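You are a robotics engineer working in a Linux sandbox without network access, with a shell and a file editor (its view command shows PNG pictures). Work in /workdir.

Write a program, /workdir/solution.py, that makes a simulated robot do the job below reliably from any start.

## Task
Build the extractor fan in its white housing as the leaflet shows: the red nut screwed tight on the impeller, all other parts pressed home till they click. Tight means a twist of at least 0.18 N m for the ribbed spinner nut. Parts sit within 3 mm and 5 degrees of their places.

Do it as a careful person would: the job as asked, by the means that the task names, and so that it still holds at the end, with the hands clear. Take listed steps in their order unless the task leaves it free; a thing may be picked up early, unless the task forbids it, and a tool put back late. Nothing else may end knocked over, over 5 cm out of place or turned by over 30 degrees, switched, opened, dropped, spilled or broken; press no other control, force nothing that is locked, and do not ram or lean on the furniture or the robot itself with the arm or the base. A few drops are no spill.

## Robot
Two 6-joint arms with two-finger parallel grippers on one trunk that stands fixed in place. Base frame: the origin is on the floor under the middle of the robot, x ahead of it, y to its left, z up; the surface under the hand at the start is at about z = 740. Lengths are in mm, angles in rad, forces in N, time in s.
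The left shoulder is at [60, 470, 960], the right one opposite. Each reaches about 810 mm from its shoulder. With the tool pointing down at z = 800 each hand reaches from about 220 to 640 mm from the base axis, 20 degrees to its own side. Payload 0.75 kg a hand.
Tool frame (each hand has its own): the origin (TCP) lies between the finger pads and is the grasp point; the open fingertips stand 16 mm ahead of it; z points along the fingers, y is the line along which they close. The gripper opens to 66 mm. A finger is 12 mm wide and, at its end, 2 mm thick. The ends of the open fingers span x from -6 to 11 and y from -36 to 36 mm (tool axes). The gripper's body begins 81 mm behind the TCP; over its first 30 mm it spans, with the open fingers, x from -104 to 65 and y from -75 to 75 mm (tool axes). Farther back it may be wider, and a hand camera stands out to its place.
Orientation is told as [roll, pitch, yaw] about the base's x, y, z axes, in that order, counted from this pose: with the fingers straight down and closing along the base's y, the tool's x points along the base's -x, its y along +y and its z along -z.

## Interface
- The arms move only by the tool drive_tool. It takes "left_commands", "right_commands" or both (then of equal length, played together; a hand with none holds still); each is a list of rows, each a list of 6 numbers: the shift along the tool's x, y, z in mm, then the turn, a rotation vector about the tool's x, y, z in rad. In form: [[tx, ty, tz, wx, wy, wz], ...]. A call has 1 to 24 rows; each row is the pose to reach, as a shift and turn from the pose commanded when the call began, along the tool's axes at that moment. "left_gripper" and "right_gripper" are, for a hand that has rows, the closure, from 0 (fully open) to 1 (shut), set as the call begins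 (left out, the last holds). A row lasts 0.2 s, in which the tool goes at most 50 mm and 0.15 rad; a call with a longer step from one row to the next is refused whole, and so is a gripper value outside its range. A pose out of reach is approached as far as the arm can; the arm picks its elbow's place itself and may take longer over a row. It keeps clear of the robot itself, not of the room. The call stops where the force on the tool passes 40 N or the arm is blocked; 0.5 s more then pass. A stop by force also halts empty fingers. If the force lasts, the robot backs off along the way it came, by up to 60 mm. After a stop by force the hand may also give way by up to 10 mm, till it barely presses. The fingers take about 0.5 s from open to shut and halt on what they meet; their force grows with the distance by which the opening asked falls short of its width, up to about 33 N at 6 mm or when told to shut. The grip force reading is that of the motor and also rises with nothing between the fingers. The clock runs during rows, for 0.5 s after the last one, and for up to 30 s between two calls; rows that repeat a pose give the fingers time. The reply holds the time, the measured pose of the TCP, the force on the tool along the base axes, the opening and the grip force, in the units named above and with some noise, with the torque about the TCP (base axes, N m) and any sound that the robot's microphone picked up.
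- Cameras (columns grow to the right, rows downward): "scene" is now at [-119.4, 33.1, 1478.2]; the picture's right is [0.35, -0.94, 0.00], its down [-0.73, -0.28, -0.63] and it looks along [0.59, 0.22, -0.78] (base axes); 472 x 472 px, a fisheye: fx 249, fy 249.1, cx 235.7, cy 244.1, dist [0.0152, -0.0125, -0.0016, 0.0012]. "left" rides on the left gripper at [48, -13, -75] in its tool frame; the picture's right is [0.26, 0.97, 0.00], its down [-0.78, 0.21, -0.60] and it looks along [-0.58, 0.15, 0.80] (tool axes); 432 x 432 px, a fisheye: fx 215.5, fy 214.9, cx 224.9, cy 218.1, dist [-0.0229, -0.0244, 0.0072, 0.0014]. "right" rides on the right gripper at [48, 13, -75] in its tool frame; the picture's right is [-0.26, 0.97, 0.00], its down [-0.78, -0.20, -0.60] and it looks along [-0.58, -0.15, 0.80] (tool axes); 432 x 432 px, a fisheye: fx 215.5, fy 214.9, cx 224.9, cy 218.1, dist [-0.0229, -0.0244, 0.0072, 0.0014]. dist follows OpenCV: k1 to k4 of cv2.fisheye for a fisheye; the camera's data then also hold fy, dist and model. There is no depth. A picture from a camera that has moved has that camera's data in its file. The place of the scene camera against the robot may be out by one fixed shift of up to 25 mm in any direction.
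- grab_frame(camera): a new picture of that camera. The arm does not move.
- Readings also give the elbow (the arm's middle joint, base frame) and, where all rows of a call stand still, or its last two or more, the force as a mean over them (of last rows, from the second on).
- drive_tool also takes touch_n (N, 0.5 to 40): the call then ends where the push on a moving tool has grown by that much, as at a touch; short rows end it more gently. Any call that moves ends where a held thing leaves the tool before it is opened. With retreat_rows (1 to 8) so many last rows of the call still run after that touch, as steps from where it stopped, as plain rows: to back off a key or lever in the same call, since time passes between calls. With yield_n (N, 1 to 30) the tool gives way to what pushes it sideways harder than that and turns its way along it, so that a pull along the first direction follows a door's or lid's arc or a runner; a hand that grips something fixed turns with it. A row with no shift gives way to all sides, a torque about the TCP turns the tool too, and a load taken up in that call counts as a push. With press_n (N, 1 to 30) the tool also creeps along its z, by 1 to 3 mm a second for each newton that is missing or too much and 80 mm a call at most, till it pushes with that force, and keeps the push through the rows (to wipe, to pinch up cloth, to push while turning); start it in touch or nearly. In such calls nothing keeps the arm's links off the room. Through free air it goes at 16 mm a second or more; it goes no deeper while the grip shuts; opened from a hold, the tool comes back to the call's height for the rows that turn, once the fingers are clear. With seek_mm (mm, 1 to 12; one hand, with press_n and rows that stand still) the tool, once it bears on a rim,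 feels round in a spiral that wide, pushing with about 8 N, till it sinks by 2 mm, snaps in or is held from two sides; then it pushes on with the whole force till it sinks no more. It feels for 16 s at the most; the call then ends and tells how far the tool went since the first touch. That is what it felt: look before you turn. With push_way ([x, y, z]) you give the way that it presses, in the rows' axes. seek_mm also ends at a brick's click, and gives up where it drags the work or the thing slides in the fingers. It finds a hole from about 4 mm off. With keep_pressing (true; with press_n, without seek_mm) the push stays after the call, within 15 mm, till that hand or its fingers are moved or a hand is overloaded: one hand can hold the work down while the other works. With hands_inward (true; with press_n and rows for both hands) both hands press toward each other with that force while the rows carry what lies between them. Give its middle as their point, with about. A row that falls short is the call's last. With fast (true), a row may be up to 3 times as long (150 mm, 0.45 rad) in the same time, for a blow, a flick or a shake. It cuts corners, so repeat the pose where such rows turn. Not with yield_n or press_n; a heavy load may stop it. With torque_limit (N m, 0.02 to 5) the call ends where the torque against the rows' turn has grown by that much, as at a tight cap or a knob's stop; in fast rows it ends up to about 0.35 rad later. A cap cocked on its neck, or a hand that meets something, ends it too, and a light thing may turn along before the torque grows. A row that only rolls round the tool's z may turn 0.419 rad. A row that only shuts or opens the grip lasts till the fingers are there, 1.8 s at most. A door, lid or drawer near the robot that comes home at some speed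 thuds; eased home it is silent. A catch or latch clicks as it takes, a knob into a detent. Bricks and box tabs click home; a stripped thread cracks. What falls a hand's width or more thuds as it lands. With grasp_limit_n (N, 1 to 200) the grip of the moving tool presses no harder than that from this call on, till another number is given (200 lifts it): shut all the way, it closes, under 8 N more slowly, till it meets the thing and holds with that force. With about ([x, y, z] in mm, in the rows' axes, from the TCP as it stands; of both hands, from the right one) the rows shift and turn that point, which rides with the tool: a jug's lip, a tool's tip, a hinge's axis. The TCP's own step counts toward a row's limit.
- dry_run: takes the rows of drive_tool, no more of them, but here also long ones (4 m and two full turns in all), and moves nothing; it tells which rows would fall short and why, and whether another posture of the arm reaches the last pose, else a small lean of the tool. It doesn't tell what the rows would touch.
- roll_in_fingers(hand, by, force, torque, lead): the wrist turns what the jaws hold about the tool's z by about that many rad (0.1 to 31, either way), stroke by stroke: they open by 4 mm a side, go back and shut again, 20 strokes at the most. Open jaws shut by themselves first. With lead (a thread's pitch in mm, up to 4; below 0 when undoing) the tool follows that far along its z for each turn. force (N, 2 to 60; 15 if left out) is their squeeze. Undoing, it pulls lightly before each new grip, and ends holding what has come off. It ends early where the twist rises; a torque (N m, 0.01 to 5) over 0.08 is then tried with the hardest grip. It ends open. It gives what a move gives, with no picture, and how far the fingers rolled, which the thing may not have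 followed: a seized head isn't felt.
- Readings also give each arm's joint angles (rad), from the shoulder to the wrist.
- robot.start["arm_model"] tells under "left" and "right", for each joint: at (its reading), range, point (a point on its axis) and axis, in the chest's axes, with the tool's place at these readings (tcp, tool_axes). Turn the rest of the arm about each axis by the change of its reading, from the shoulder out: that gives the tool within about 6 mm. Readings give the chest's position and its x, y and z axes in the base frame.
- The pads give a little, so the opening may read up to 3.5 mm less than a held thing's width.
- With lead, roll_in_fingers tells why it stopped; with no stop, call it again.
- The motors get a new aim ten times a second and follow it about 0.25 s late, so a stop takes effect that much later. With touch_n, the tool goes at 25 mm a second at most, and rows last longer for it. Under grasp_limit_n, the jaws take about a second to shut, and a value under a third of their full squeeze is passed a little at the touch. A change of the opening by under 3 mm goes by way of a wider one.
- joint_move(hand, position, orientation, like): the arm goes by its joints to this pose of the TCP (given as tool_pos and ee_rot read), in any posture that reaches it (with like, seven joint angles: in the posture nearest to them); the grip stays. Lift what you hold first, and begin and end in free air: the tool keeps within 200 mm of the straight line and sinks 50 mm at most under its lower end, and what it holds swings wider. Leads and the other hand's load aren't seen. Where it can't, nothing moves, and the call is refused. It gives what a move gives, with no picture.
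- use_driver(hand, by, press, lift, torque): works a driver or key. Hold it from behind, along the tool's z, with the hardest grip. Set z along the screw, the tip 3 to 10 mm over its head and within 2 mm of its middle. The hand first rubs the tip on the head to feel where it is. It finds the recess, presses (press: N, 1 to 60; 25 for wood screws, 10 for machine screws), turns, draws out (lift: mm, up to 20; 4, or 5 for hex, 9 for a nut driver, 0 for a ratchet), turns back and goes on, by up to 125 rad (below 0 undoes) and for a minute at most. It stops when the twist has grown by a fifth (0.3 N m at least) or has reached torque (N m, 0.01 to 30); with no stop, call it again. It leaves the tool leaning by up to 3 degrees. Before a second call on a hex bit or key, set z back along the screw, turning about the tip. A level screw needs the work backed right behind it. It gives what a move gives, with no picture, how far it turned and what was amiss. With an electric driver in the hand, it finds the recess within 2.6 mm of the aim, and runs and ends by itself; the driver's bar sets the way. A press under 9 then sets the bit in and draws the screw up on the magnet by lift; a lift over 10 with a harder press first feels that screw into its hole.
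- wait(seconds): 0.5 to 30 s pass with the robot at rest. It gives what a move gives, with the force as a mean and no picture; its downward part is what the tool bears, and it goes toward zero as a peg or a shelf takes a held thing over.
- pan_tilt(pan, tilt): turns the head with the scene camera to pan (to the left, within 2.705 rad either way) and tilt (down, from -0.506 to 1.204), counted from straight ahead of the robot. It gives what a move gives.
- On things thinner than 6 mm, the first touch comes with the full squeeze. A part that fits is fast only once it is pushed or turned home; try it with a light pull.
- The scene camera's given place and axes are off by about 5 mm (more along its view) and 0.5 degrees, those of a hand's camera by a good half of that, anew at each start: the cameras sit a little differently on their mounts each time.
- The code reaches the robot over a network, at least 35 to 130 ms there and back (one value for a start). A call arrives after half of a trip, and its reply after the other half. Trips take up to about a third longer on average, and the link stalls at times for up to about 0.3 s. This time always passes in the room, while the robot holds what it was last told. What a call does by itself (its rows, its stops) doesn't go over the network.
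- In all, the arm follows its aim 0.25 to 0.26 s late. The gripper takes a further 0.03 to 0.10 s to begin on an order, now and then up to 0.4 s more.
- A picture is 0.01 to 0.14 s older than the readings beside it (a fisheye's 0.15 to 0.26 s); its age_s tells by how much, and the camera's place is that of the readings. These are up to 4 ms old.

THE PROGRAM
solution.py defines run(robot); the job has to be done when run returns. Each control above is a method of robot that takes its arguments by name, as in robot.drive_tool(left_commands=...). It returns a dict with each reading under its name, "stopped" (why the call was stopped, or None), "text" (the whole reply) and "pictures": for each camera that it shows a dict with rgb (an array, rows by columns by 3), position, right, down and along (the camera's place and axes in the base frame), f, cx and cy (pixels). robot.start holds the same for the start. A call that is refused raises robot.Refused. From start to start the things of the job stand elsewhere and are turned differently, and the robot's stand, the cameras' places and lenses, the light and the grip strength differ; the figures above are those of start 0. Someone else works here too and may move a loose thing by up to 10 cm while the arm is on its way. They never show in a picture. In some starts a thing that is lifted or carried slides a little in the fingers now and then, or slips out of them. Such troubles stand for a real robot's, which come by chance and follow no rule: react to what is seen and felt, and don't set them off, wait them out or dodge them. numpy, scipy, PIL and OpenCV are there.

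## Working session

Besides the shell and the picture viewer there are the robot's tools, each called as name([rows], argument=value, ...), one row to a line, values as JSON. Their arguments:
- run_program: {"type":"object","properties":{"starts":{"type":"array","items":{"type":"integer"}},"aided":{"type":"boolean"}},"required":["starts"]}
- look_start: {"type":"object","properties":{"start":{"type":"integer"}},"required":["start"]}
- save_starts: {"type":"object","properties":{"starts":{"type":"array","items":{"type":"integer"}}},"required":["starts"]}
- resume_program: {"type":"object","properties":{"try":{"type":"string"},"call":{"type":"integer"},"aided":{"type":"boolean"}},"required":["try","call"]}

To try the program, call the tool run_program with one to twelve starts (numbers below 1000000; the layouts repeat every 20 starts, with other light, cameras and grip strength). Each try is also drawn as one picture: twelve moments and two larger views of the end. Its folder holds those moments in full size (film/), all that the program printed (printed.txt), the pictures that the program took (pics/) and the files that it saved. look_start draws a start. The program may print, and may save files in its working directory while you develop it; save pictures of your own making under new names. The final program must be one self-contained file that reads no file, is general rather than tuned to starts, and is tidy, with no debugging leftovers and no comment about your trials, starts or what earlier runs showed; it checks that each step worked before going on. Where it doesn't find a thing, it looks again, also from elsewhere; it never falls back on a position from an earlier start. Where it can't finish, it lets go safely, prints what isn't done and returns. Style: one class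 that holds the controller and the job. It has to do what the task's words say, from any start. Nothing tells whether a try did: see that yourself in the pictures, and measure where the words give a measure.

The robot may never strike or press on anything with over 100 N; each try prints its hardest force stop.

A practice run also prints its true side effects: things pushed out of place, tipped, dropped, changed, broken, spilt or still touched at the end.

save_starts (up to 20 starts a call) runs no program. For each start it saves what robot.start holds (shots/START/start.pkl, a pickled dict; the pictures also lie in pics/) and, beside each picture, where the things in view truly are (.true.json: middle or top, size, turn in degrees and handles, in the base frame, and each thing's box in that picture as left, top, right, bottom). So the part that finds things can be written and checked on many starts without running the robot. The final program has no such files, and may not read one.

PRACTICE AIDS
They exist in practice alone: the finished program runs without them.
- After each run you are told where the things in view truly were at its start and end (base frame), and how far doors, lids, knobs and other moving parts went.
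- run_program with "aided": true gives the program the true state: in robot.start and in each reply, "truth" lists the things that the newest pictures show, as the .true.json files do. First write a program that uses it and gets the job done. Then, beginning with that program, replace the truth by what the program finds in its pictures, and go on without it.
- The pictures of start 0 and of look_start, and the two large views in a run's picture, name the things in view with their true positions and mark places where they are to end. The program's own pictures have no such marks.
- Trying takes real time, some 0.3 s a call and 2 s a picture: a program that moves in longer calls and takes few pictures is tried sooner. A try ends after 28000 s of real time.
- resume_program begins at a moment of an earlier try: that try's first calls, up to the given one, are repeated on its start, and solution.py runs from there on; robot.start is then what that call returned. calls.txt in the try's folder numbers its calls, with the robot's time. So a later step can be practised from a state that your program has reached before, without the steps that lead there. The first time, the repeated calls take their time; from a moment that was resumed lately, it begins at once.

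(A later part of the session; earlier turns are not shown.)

View /workdir/v/a.png

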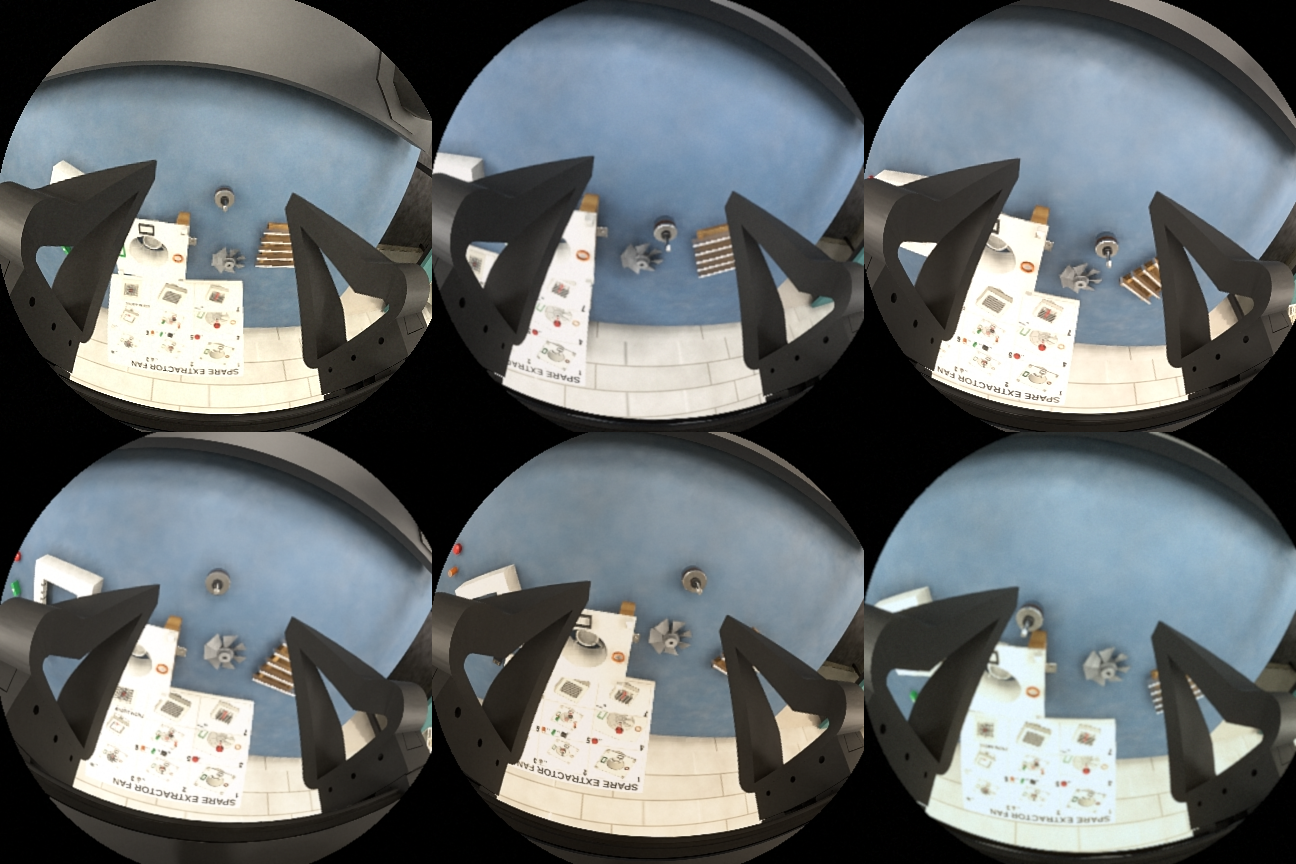

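View /workdir/v/b.png

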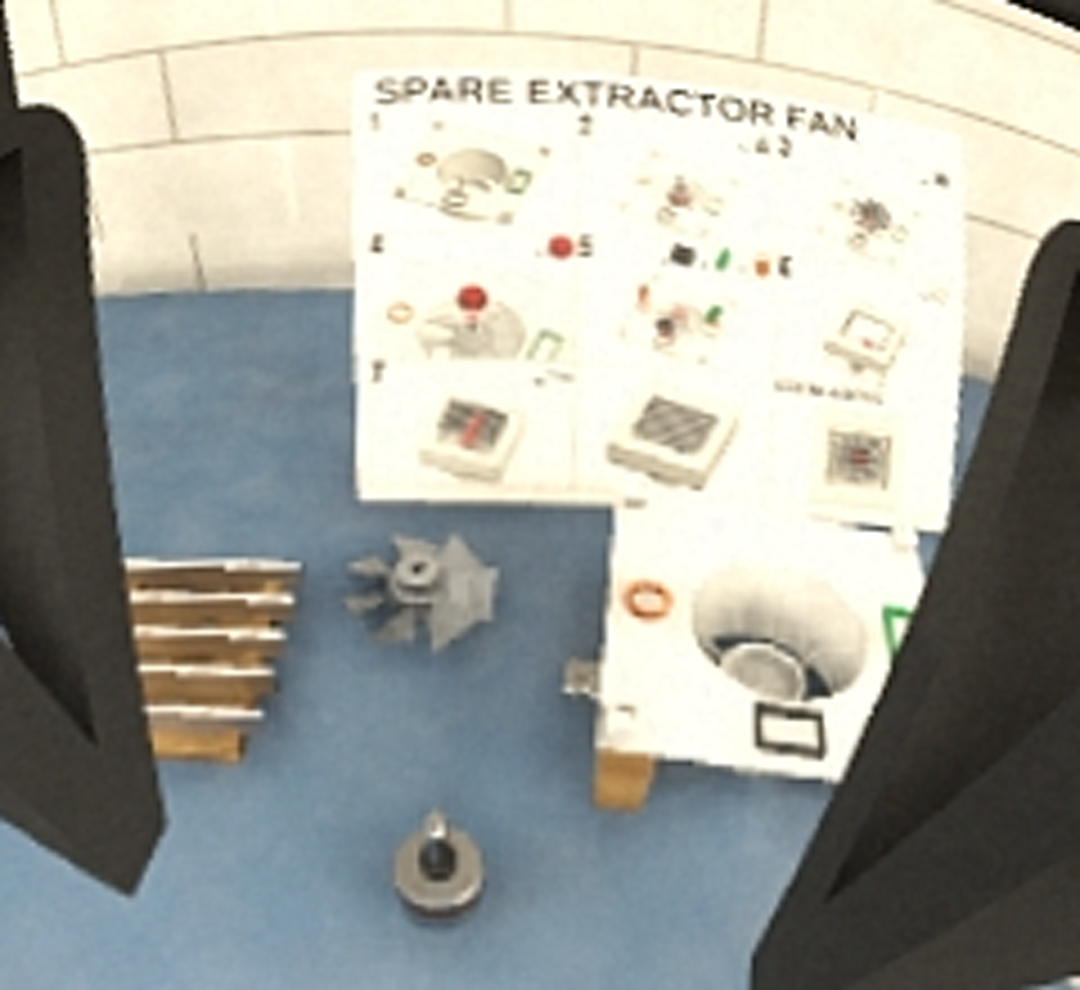

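```bash
cd /workdir; mkdir -p dev; cat > dev/geo.py <<'E'
import numpy as np, cv2, json, pickle
from scipy.spatial.transform import Rotation as Rot
def camR(p): return np.array([p['right'],p['down'],p['along']],float).T
def project(p,X):
    X=np.atleast_2d(np.asarray(X,float))
    c=(X-np.asarray(p['position']))@camR(p)
    r=np.hypot(c[:,0],c[:,1]); th=np.arctan2(r,c[:,2]); k=p['dist']; t2=th*th
    d=th*(1+t2*(k[0]+t2*(k[1]+t2*(k[2]+t2*k[3]))))/np.maximum(r,1e-9)
    return np.stack([p['cx']+p['f']*d*c[:,0],p['cy']+p['fy']*d*c[:,1]],1)
def rays(p,uv):
    uv=np.atleast_2d(np.asarray(uv,float))
    a=(uv[:,0]-p['cx'])/p['f']; b=(uv[:,1]-p['cy'])/p['fy']; d=np.hypot(a,b); th=d.copy(); k=p['dist']
    for _ in range(10):
        t2=th*th; th=d/(1+t2*(k[0]+t2*(k[1]+t2*(k[2]+t2*k[3]))))
    s=np.sin(th)/np.maximum(d,1e-9)
    return np.stack([a*s,b*s,np.cos(th)],1)@camR(p).T
def onz(p,uv,z):
    r=rays(p,uv); o=np.asarray(p['position'])
    return o+r*((z-o[2])/r[:,2])[:,None]
def ortho(p,img,z,x0,x1,y0,y1,s):
    xs=np.arange(x1,x0,-1/s); ys=np.arange(y1,y0,-1/s)
    Y,X=np.meshgrid(ys,xs); P=np.stack([X,Y,np.full_like(X,z)],-1).reshape(-1,3)
    uv=project(p,P).reshape(*X.shape,2).astype(np.float32)
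    return cv2.remap(img,uv[...,0],uv[...,1],cv2.INTER_CUBIC)
def load(path):
    p=json.load(open(path+'.json')); p['bgr']=cv2.imread(path+'.png'); p['rgb']=p['bgr'][...,::-1].copy(); return p
E
python3 -c "
import sys; sys.path.insert(0,'dev')
from geo import *
ims=[]
for s in [0,1,3,6,8,11]:
    p=load(f'shots/{s}/pics/000_scene')
    o=ortho(p,p['bgr'],790,300,850,-500,500,0.7)
    for x in range(300,851,100): cv2.line(o,(0,int((850-x)*.7)),(700,int((850-x)*.7)),(0,255,255),1); cv2.putText(o,str(x),(0,int((850-x)*.7)),0,.4,(0,0,255))
    cv2.line(o,(350,0),(350,400),(0,255,255),1)
    ims.append(o)
cv2.imwrite('v/a.png',np.vstack([np.hstack(ims[:2]),np.hstack(ims[2:4]),np.hstack(ims[4:])]))
"
```

```text
(no output)
```

View /workdir/v/a.png

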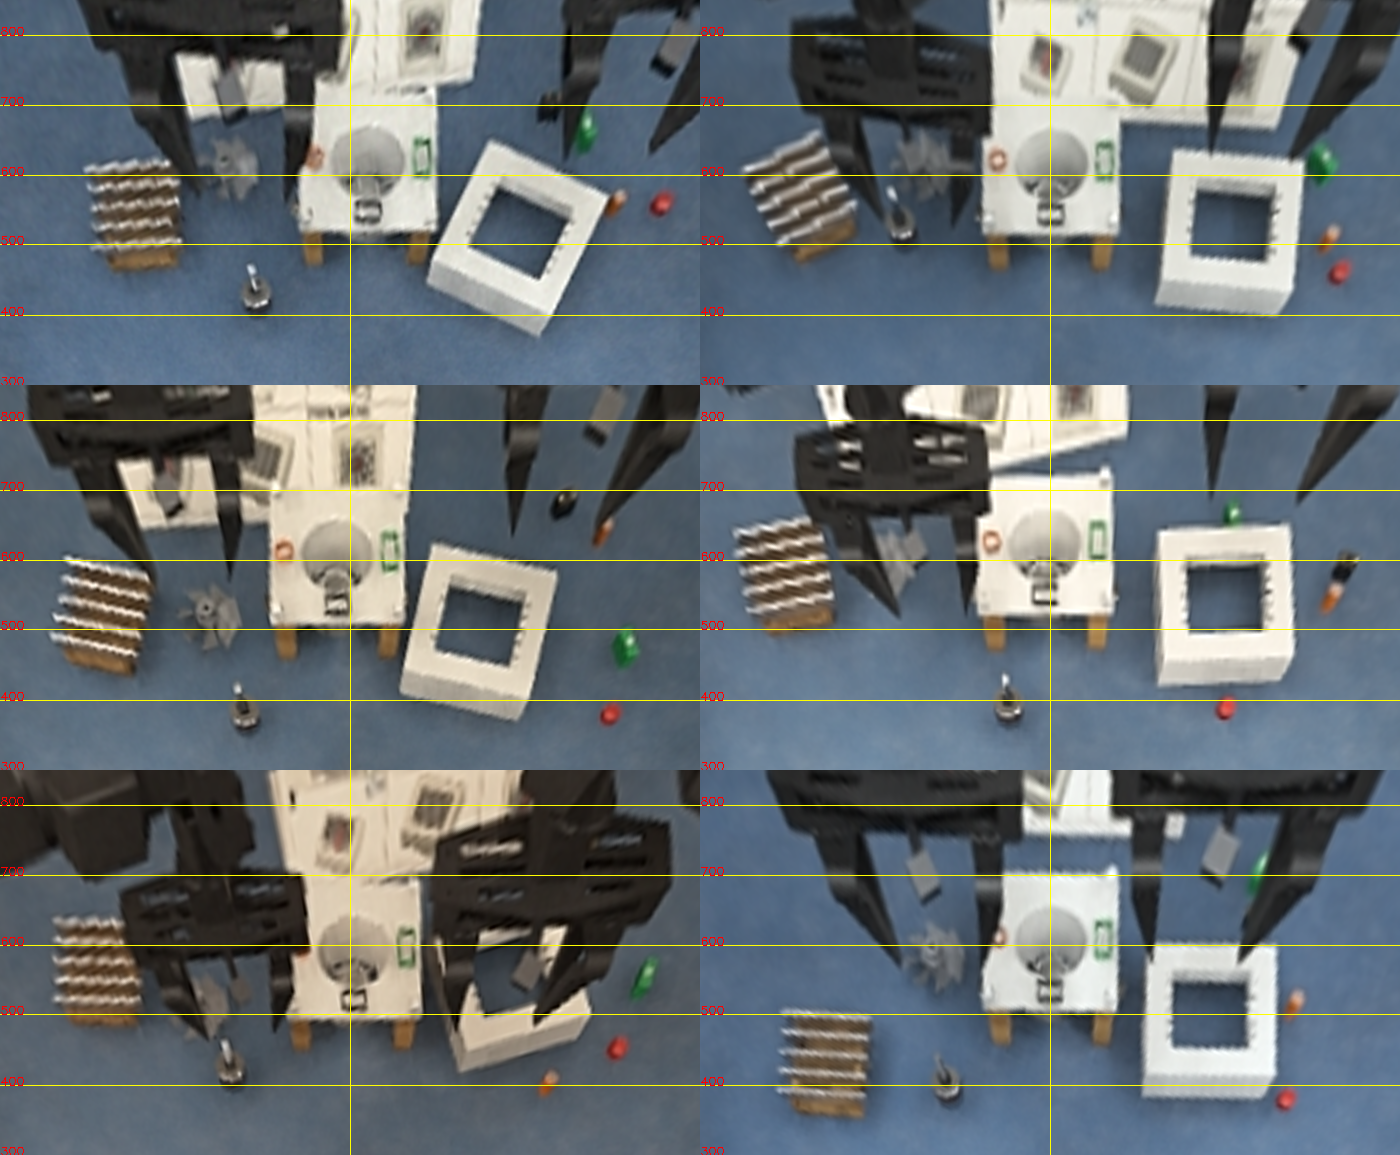

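```bash
cd /workdir; cat > dev/lib0.py <<'E'
import numpy as np, cv2, json, pickle
from scipy.spatial.transform import Rotation as Rot
R0=np.diag([-1.,1,-1])
def rz(a): return Rot.from_rotvec([0,0,a]).as_matrix()
def ry(a): return Rot.from_rotvec([0,a,0]).as_matrix()
def rx(a): return Rot.from_rotvec([a,0,0]).as_matrix()
def rpy2R(e): return Rot.from_euler('xyz',e).as_matrix()@R0
def R2rpy(R): return Rot.from_matrix(R@R0).as_euler('xyz')
def tool(az,tilt,roll=0):
    "degrees: fingers lean outward by tilt along azimuth az"
    az,tilt,roll=np.radians([az,tilt,roll])
    return rz(az)@ry(-tilt)@R0@rz(roll)
SH={'left':np.array([60,470,960.]),'right':np.array([60,-470,960.])}
def ik(h,p,R):
    w=np.asarray(p)-200*R[:,2]-SH[h]
    az=np.arctan2(w[1],w[0]); r=np.hypot(w[0],w[1]); d=np.hypot(r,w[2]); L1=305.94;L2=300
    if d>L1+L2: return None
    a=np.arccos((L1*L1+d*d-L2*L2)/(2*L1*d)); b=np.arccos((L2*L2+d*d-L1*L1)/(2*L2*d)); e=np.arctan2(w[2],r)
    q2=np.arctan2(300,60)-(e+a); fe=e-b; q4=np.pi/2-fe-q2
    F=rz(az)@ry(-fe); z=F.T@R[:,2]
    q6=np.arccos(z[0]); q5=np.arctan2(z[1],-z[2])
    return np.array([az,q2,q4,q5,q6])
def ok(h,p,R,m=0.0):
    q=ik(h,p,R); return q is not None and q[1]<1.2217-m and q[4]<2.199-m
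class B:
    def __init__(s,robot):
        s.r=robot; s.last=robot.start; s.cmd={}; s.log=[]
        for h in SH: s.cmd[h]=s.pose(h)
    def pose(s,h): return np.array(s.last[h+'_tool_pos'],float),rpy2R(s.last[h+'_ee_rot'])
    def go(s,h,p=None,R=None,grip=None,v=30,w=0.12,hold=0,**kw):
        p0,Ra=s.cmd[h]; p=p0 if p is None else np.array(p,float); R=Ra if R is None else R
        rv=Rot.from_matrix(Ra.T@R).as_rotvec(); n=int(max(1,np.ceil(np.linalg.norm(p-p0)/v),np.ceil(np.linalg.norm(rv)/w)))
        path=[(p0+(p-p0)*k/n,Ra@Rot.from_rotvec(rv*k/n).as_matrix()) for k in range(1,n+1)]
        path+=[path[-1]]*hold
        for i in range(0,len(path),24):
            pc,Rc=s.cmd[h]
            rows=[list(map(float,np.r_[Rc.T@(a-pc),Rot.from_matrix(Rc.T@b).as_rotvec()])) for a,b in path[i:i+24]]
            k=dict(kw); k[h+'_commands']=rows
            if grip is not None: k[h+'_gripper']=grip
            s.last=s.r.drive_tool(**k); s.cmd[h]=path[i:i+24][-1]
            if s.last['stopped']:
                print('STOP',s.last['text']); s.cmd[h]=s.pose(h); break
        a,b=s.pose(h)
        print(h,'go',np.round(p,1),'err',np.round(a-p,1),np.round(np.degrees(Rot.from_matrix(b@R.T).as_rotvec()),1),'F',s.last[h+'_force'],'q',s.last[h+'_joint angles'],'w',s.last[h+'_grip_width'],list(s.last['pictures']))
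        return s.last
    def snap(s,h):
        s.last=s.r.grab_frame(camera=h); s.log.append(s.last); return s.last['pictures'][h]
    def save(s): pickle.dump(s.log,open('log.pkl','wb'))
E
cat > dev/e1.py <<'E'

def run(robot):
    b=B(robot)
    print(robot.start.get('truth'))
    import os; print(os.getcwd())
    b.go('right',[300,-400,1000],tool(0,0),hold=2)
    print(b.last['text'])
    for p,R in [([480,200,1000],tool(-20,10)),([560,150,1000],tool(-25,30)),([650,130,970],tool(-25,50)),([690,170,950],tool(-20,50)),([560,50,900],tool(-40,35)),([500,50,880],tool(-40,15)),([570,20,860],tool(-40,40)),([500,0,880],tool(0,30)),([450,20,860],tool(0,0)),
        ([560,205,830],tool(-20,0)),([600,205,800],tool(-20,20)),([600,205,900],tool(-20,20)),([520,330,830],tool(5,0)),([450,330,790],tool(5,30)),([450,330,870],tool(5,30)),([400,160,850],tool(0,0)),([350,160,850],tool(0,0)),([350,160,780],tool(0,20)),([300,400,1000],tool(0,0))]:
        print(ik('left',p,R))
        b.go('left',p,R,hold=2); b.snap('left')
    for p,R in [([480,-200,1000],tool(20,10)),([560,-50,900],tool(40,35)),([570,-20,860],tool(40,40)),([500,-214,880],tool(0,0)),([490,-214,810],tool(-25,10)),([490,-214,810],tool(65,10)),([490,-214,900],tool(0,10)),([560,-400,830],tool(0,0)),([540,-400,780],tool(0,20)),([670,-300,830],tool(15,20)),([670,-290,790],tool(15,25)),([300,-400,1000],tool(0,0))]:
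        print(ik('right',p,R))
        b.go('right',p,R,hold=2); b.snap('right')
    b.snap('scene')
    b.save()
E
cat dev/lib0.py dev/e1.py > solution.py; python3 -c "
exec(open('dev/lib0.py').read())
import pickle
s=pickle.load(open('shots/0/start.pkl','rb'))
print(ik('left',s['left_tool_pos'],rpy2R(s['left_ee_rot'])),s['left_joint angles'])
for t in range(30,60,3): print(t,ik('left',[600,0,800],tool(-41,t)))
"
```

```text
[-1.04638311e+00  2.05575716e-01  1.21987192e+00  1.19459888e-03
  1.72817018e+00] [1.045, 0.208, 0.0, 1.218, 0.0, 1.728, 1.044]
30 None
33 None
36 [-7.16323088e-01  1.21336444e+00  5.14575792e-01  6.13583245e-04
  7.85334112e-01]
39 [-7.16333480e-01  1.15387110e+00  6.56529777e-01  7.77809376e-04
  6.50513654e-01]
42 [-7.16343718e-01  1.11476055e+00  7.59401435e-01  9.96794620e-04
  5.34392748e-01]
45 [-0.71635375  1.08684388  0.84171198  0.00131073  0.4276391 ]
48 [-0.71636352  1.06675731  0.91019772  0.00180185  0.32688022]
51 [-0.71637296  1.0528218   0.96817027  0.00268055  0.23048361]
54 [-0.71638203  1.04405305  1.01751447  0.00470272  0.13754899]
57 [-0.71639065  1.03980955  1.05939847  0.01421518  0.04755191]
```

run_program(starts=[0], aided=true)

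```text
start 0: the program ran to its end; ended at 74 s after 64 calls; force stops 0; side effects: none; picture: runs/003_start0/film.png
truly, at the start (base frame, mm): fan impeller middle [629.0, 205.0, 753.0], turned -88.0 degrees; fan motor middle [433.0, 157.0, 776.0], turned -91.0 degrees; ribbed spinner nut middle [580.0, -434.0, 748.0], turned -77.0 degrees; capacitor middle [575.0, -363.0, 752.0], turned -86.0 degrees; timer module middle [680.0, -317.0, 752.0], turned -70.0 degrees; switch module middle [716.0, -268.0, 752.0], turned -90.0 degrees; fan cover middle [512.0, -214.0, 761.0], turned -115.0 degrees; grille slat middle [502.0, 326.0, 760.0], turned -85.0 degrees; grille slat middle [530.0, 329.0, 760.0], turned -85.0 degrees; grille slat middle [558.0, 331.0, 760.0], turned -85.0 degrees; grille slat middle [586.0, 333.0, 760.0], turned -85.0 degrees; grille slat middle [614.0, 336.0, 760.0], turned -85.0 degrees
truly, at the end (base frame, mm): fan impeller middle [629.0, 205.0, 753.0], turned -88.0 degrees; fan motor middle [433.0, 157.0, 776.0], turned -91.0 degrees; ribbed spinner nut middle [580.0, -434.0, 748.0], turned -77.0 degrees; capacitor middle [575.0, -363.0, 752.0], turned -86.0 degrees; timer module middle [665.0, -321.0, 752.0], turned -71.0 degrees; switch module middle [716.0, -268.0, 752.0], turned -90.0 degrees; fan cover middle [507.0, -216.0, 761.0], turned -115.0 degrees; grille slat middle [502.0, 326.0, 760.0], turned -85.0 degrees; grille slat middle [530.0, 329.0, 760.0], turned -85.0 degrees; grille slat middle [558.0, 331.0, 760.0], turned -85.0 degrees; grille slat middle [586.0, 333.0, 760.0], turned -85.0 degrees; grille slat middle [614.0, 336.0, 760.0], turned -85.0 degrees; slat stand middle [558.0,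 331.0, 748.0], turned -85.0 degrees
52  0.37670561  1.2605743  -0.0422434   1.33483646]
right go [ 480. -200. 1000.] err [-3.  -1.3  1.2] [ 0.2  0.4 -0.5] F [-11.4, -7.3, -4.5] q [0.586, 0.37, 0.0, 1.267, -0.037, 1.34, 0.25] w 66.0 []
[ 6.98772376e-01  7.47345438e-01  1.07763238e+00 -5.66564242e-04
  7.05749774e-01]
right go [560. -50. 900.] err [ 0.1 -2.2  0.5] [-0.5  0.8 -0.3] F [-12.4, -10.6, -0.3] q [0.696, 0.752, 0.0, 1.063, 0.0, 0.731, 0.002] w 66.0 []
[ 0.72876945  0.86530043  1.02994697 -0.03775687  0.54876193]
right go [570. -20. 860.] err [-1.6 -2.1 -1. ] [-0.4  0.6 -0. ] F [-10.7, -9.1, 1.0] q [0.728, 0.864, 0.0, 1.033, -0.033, 0.56, 0.051] w 66.0 []
[0.52694323 0.61824795 1.2561624  0.         1.26718231]
right go [ 500. -214.  880.] err [ -0.8   1.4 -13.9] [-0.5  1.4  0.1] F [9.9, 5.7, -2.4] q [0.529, 0.654, 0.0, 1.241, 0.005, 1.271, 0.524] w 66.0 []
[ 0.59662889  0.63811292  1.48839036 -0.18665046  0.93340609]
right go [ 490. -214.  810.] err [ 1.2  2.7 -0.4] [0.5 0.4 0.1] F [2.9, 1.2, 0.7] q [0.595, 0.648, 0.0, 1.471, -0.171, 0.939, 1.126] w 66.0 []
[0.49559927 0.61070214 1.54008448 0.13766836 0.85490002]
right go [ 490. -214.  810.] err [-5.1 -0.1 -7.5] [-0.   1.1 -0.3] F [-6.8, -3.0, -2.1] q [0.497, 0.623, 0.0, 1.548, 0.147, 0.852, -0.721] w 66.0 []
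[ 0.57472704  0.46977035  1.45283266 -0.1075553   1.07448829]
right go [ 490. -214.  900.] err [ -3.5  -2.2 -15.8] [-0.7  2.1 -0.1] F [-2.4, -1.8, -5.6] q [0.571, 0.499, 0.0, 1.456, -0.094, 1.079, 0.611] w 66.0 []
[0.13909594 0.67057146 1.34011941 0.         1.13090178]
right go [ 560. -400.  830.] err [-2.   2.7  1.3] [ 0.6  0.3 -0. ] F [-13.2, -1.7, 0.8] q [0.141, 0.667, 0.0, 1.344, 0.012, 1.134, 0.134] w 66.0 []
[ 0.16845789  0.55416088  1.81846812 -0.13857917  0.42808137]
right go [ 540. -400.  780.] err [ -4.   -0.2 -12.4] [ 0.5  1.6 -0.1] F [11.3, 1.8, -4.4] q [0.164, 0.585, 0.0, 1.812, -0.108, 0.431, 0.26] w 66.0 []
[ 0.27300229  0.9181684   0.91073221 -0.00466534  0.96365145]
right go [ 670. -300.  830.] err [-1.9 -1.2 -0.4] [ 0.4  0.6 -0.4] F [-18.5, -5.9, -0.1] q [0.269, 0.918, 0.0, 0.913, 0.007, 0.97, 0.012] w 66.0 []
[ 0.29079118  0.93078221  1.05071182 -0.01849565  0.72401217]
right go [ 670. -290.  790.] err [2.  2.  4.8] [ 0.5 -0.1 -0.2] F [3.5, 0.6, 2.8] q [0.291, 0.932, 0.0, 1.033, -0.009, 0.737, 0.04] w 66.0 []
[ 0.28379411 -0.33954092  2.12141582  0.          1.35971776]
right go [ 300. -400. 1000.] err [ 1.1  2.3 -2.5] [0.6 0.  0. ] F [9.0, 1.6, 1.2] q [0.283, -0.333, 0.0, 2.124, 0.01, 1.347, 0.279] w 66.0 []
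```

```bash
cd /workdir; ls runs/003_start0 runs/003_start0/pics | head -30; head -c 6000 runs/003_start0/printed.txt | tail -c 4200; cat > dev/sheet.py <<'E'
import sys,cv2,numpy as np,glob
# usage: sheet.py run cols scale idx...
run=sys.argv[1]; cols=int(sys.argv[2]); sc=float(sys.argv[3])
d=glob.glob(f'/workdir/runs/{run}*')[0]
fs=sorted(glob.glob(d+'/pics/*.png'))
sel=[fs[int(i)] for i in sys.argv[4:]] if len(sys.argv)>4 else fs
ims=[]
for f in sel:
    im=cv2.imread(f); im=cv2.resize(im,(int(432*sc),int(432*sc)),interpolation=cv2.INTER_CUBIC)
    if 'scene' not in f: im=im[::-1,::-1].copy()
    cv2.putText(im,f"{fs.index(f)}:"+f.split('/')[-1][:-4],(2,14),0,.5,(0,255,255)); ims.append(im)
while len(ims)%cols: ims.append(ims[0]*0)
cv2.imwrite('/workdir/v/a.png',np.vstack([np.hstack(ims[i:i+cols]) for i in range(0,len(ims),cols)]))
print(len(fs))
E
python3 dev/sheet.py 003 3 1.2 3 4 5 6 7 8 9 10 11
```

```text
runs/003_start0:
calls.txt
film
film.png
log.pkl
pics
printed.txt
solution.py

runs/003_start0/pics:
000_left.json
000_left.png
000_right.json
000_right.png
000_scene.json
000_scene.png
004_left.json
004_left.png
006_left.json
006_left.png
008_left.json
008_left.png
011_left.json
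011_left.png
013_left.json
013_left.png
015_left.json
015_left.png
018_left.json
018_left.png
1, 3.3, 2.1] q [0.274, -0.319, 0.0, 2.103, 0.009, 1.37, 0.272] w 66.0 []
time: 2.8
left_tool_pos: [267.6, 111.3, 1085.1]
left_ee_rot: [0.011, 0.007, 0.0]
left_force: [-1.0, 3.2, -3.2]
left_mean force: [-1.67, 2.46, -2.63]
left_moment: [-0.18, -0.16, 0.01]
left_grip_width: 66.0
left_finger_force: 0.0
left_joint angles: [1.045, 0.208, 0.0, 1.216, 0.002, 1.728, 1.044]
left_elbow: [120.2, 366.0, 1240.9]
right_tool_pos: [303.4, -399.5, 1000.2]
right_ee_rot: [0.005, 0.012, 0.0]
right_force: [8.1, 3.3, 2.1]
right_mean force: [7.78, 2.69, 2.87]
right_moment: [-0.15, 0.17, 0.0]
right_grip_width: 66.0
right_finger_force: 0.0
right_joint angles: [0.274, -0.319, 0.0, 2.103, 0.009, 1.37, 0.272]
right_elbow: [23.9, -479.9, 1263.9]
right joints allow a turn about the tool's z of: [2.793, -3.316]
chest position: [-0.1, -0.0, 959.9]
chest axes: [[1.0, 0.0, 0.0], [0.0, 1.0, 0.0], [0.0, 0.0, 1.0]]
head pan, tilt: [0.361, 0.894]
[-0.58778552  0.37670561  1.2605743   0.0422434   1.33483646]
left go [ 480.  200. 1000.] err [-3.1  0.4  1.1] [-0.3  0.3 -0.1] F [-8.4, 4.5, -1.8] q [0.588, 0.368, 0.0, 1.269, -0.035, 1.335, 0.243] w 66.0 []
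[-0.59611871  0.49586154  1.14871631  0.09586797  0.98107868]
left go [ 560.  150. 1000.] err [-1.4  1.9  0.3] [-0.1  0.8  0.2] F [-10.3, 7.4, -1.5] q [0.592, 0.497, 0.0, 1.143, -0.082, 0.997, 0.185] w 66.0 []
[-0.54782452  0.67444511  1.09189487  0.17479888  0.5121901 ]
left go [650. 130. 970.] err [-3.   0.  -2.5] [ 0.2  0.9 -0.4] F [-12.1, 7.3, -0.7] q [0.548, 0.674, 0.0, 1.096, -0.152, 0.524, 0.202] w 66.0 []
[-0.47116448  0.7638895   0.99665327  0.18896966  0.51977496]
left go [690. 170. 950.] err [-3.8 -0.8 -3.4] [-0.4  0.7 -0.3] F [-15.5, 6.5, 0.8] q [0.471, 0.759, 0.0, 1.011, -0.166, 0.518, 0.227] w 66.0 []
[-6.98772376e-01  7.47345438e-01  1.07763238e+00  5.66564242e-04
  7.05749774e-01]
left go [560.  50. 900.] err [ -0.7  -1.1 -10.4] [0.2 0.6 0.1] F [-0.6, 0.9, -0.8] q [0.7, 0.768, 0.0, 1.073, 0.002, 0.702, 0.003] w 66.0 []
[-0.76809559  0.82076329  0.9087422   0.01981513  1.15097257]
left go [500.  50. 880.] err [-1.3  0.5  0.5] [-0.4  0.1  0.1] F [-13.4, 13.2, -1.7] q [0.766, 0.813, 0.0, 0.923, -0.012, 1.14, 0.073] w 66.0 []
[-0.72876945  0.86530043  1.02994697  0.03775687  0.54876193]
left go [570.  20. 860.] err [-0.1 -3.   5.7] [-0.5  0.  -0. ] F [3.3, -2.3, 3.6] q [0.731, 0.866, 0.0, 1.012, -0.031, 0.56, 0.054] w 66.0 []
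[-0.94453489  0.96939037  0.69173773  0.45121175  1.19179989]
left go [500.   0. 880.] err [-0.8 -1.2  2.5] [-0.1  0.3 -0.2] F [-12.9, 18.0, -0.8] q [0.944, 0.974, 0.0, 0.675, -0.442, 1.204, 1.04] w 66.0 []
[-0.85670563  1.12418843  0.36470723  0.          1.65269699]
left go [450.  20. 860.] err [-1.6 -2.1 -2. ] [ 0.3  0.2 -0.1] F [-7.4, 8.0, -0.7] q [0.86, 1.161, 0.0, 0.302, 0.0, 1.686, 0.857] w 66.0 []
[-0.48735858  0.90864861  0.88780016  0.          1.34514388]
left go [560. 205. 830.] err [ -6.8  -1.  -19.2] [ 0.4  2.  -0.1] F [18.1, -10.1, -1.8] q [0.49, 0.941, 0.0, 0.894, 0.01, 1.342, 0.138] w 66.0 []
[-0.4699236   0.83507006  1.17991626  0.05862216  0.78074644]
left go [600. 205. 800.] err [ -6.7  -1.2 -22.1] [ 0.4  2.5 -0.3] F [15.3, -8.5, -3.8] q [0.473, 0.88, 0.0, 1.166, -0.038, 0.792, 0.143] w 66.0 []
[-0.4699236   0.70440376  1.07389618  0.0484976   1.01709957]
left go [600. 205. 900.] err [ -5.6  -1.2 -25.1] [ 0.6  2.8 -0.2] F [-1.9, 0.7, -5.2] q [0.471, 0.747, 0.0, 1.073, -0.033, 1.023, 0.133] w 66.0 []
[-0.29544084  0.59577055  1.478134    0.          1.06768811]
left go [520. 330. 830.] err [ -4.6  -3.4 -15.3] [-0.3  1.7 -0.3] F [11.7, -4.6, -4.2] q [0.3, 0.63, 0.0, 1.477, 0.016, 1.061, 0.374] w 66.0 []
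[-0.47331262  0.37663423  2.20196713  1.19756706  0.28952103]
left go [450. 330. 790.] err [-2.1  0.2 -8.8] [-0.   1.3  0. ] F [8.1, -3.8, -5.3] q [0.471, 0.401, 0.0, 2.194, -1.169, 0.283, 1.656] w 66.0 []
[-0.47331262  0.15663194  2.16084452  0.65235168  0.45327644]
left go [450. 330. 870.] err [ -6.9   0.  -12.7] [-0.1  1.8 -0.1] F [0.1, 0.8, -6.8] q [0.475, 0.18, 0.0, 2.173, -0.63, 0.442, 1.086] w 66.0 []
[-0.73927705  0.50211859  1.56968034  0.          1.06979373]
left go [400. 160. 850.] err [-0.3 -0.7  2.7] [-0.5  0.1  0.1] F [-8.7, 8.5, -0.1] q [0.737, 0.35
```

View /workdir/v/a.png

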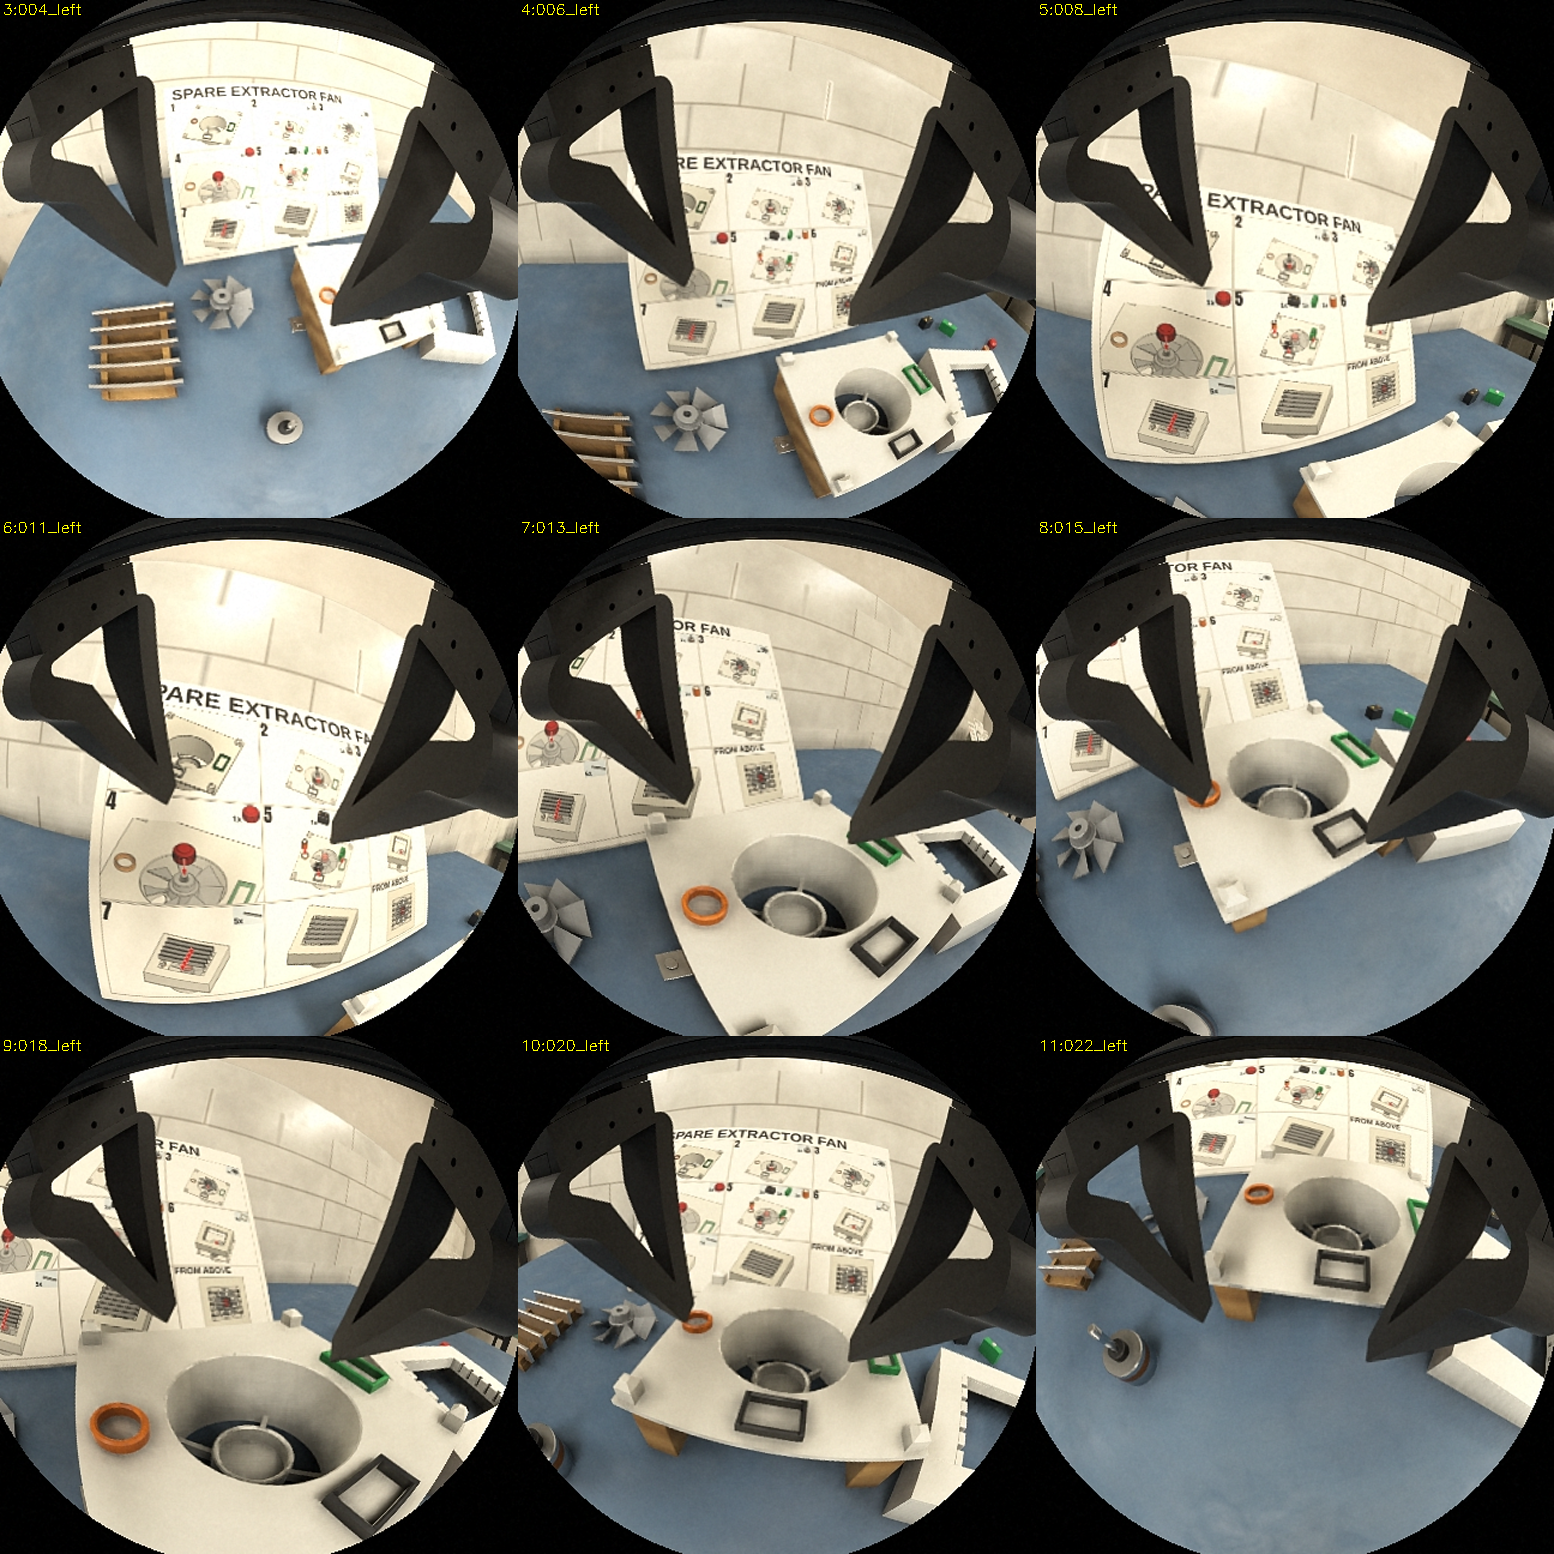

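```bash
cd /workdir; python3 dev/sheet.py 003 3 1.2 12 13 14 15 16 17 18 19 20; cp v/a.png v/b.png; python3 dev/sheet.py 003 3 1.2 23 24 25 26 27 28 29 30 31
```

```text
35
35
```

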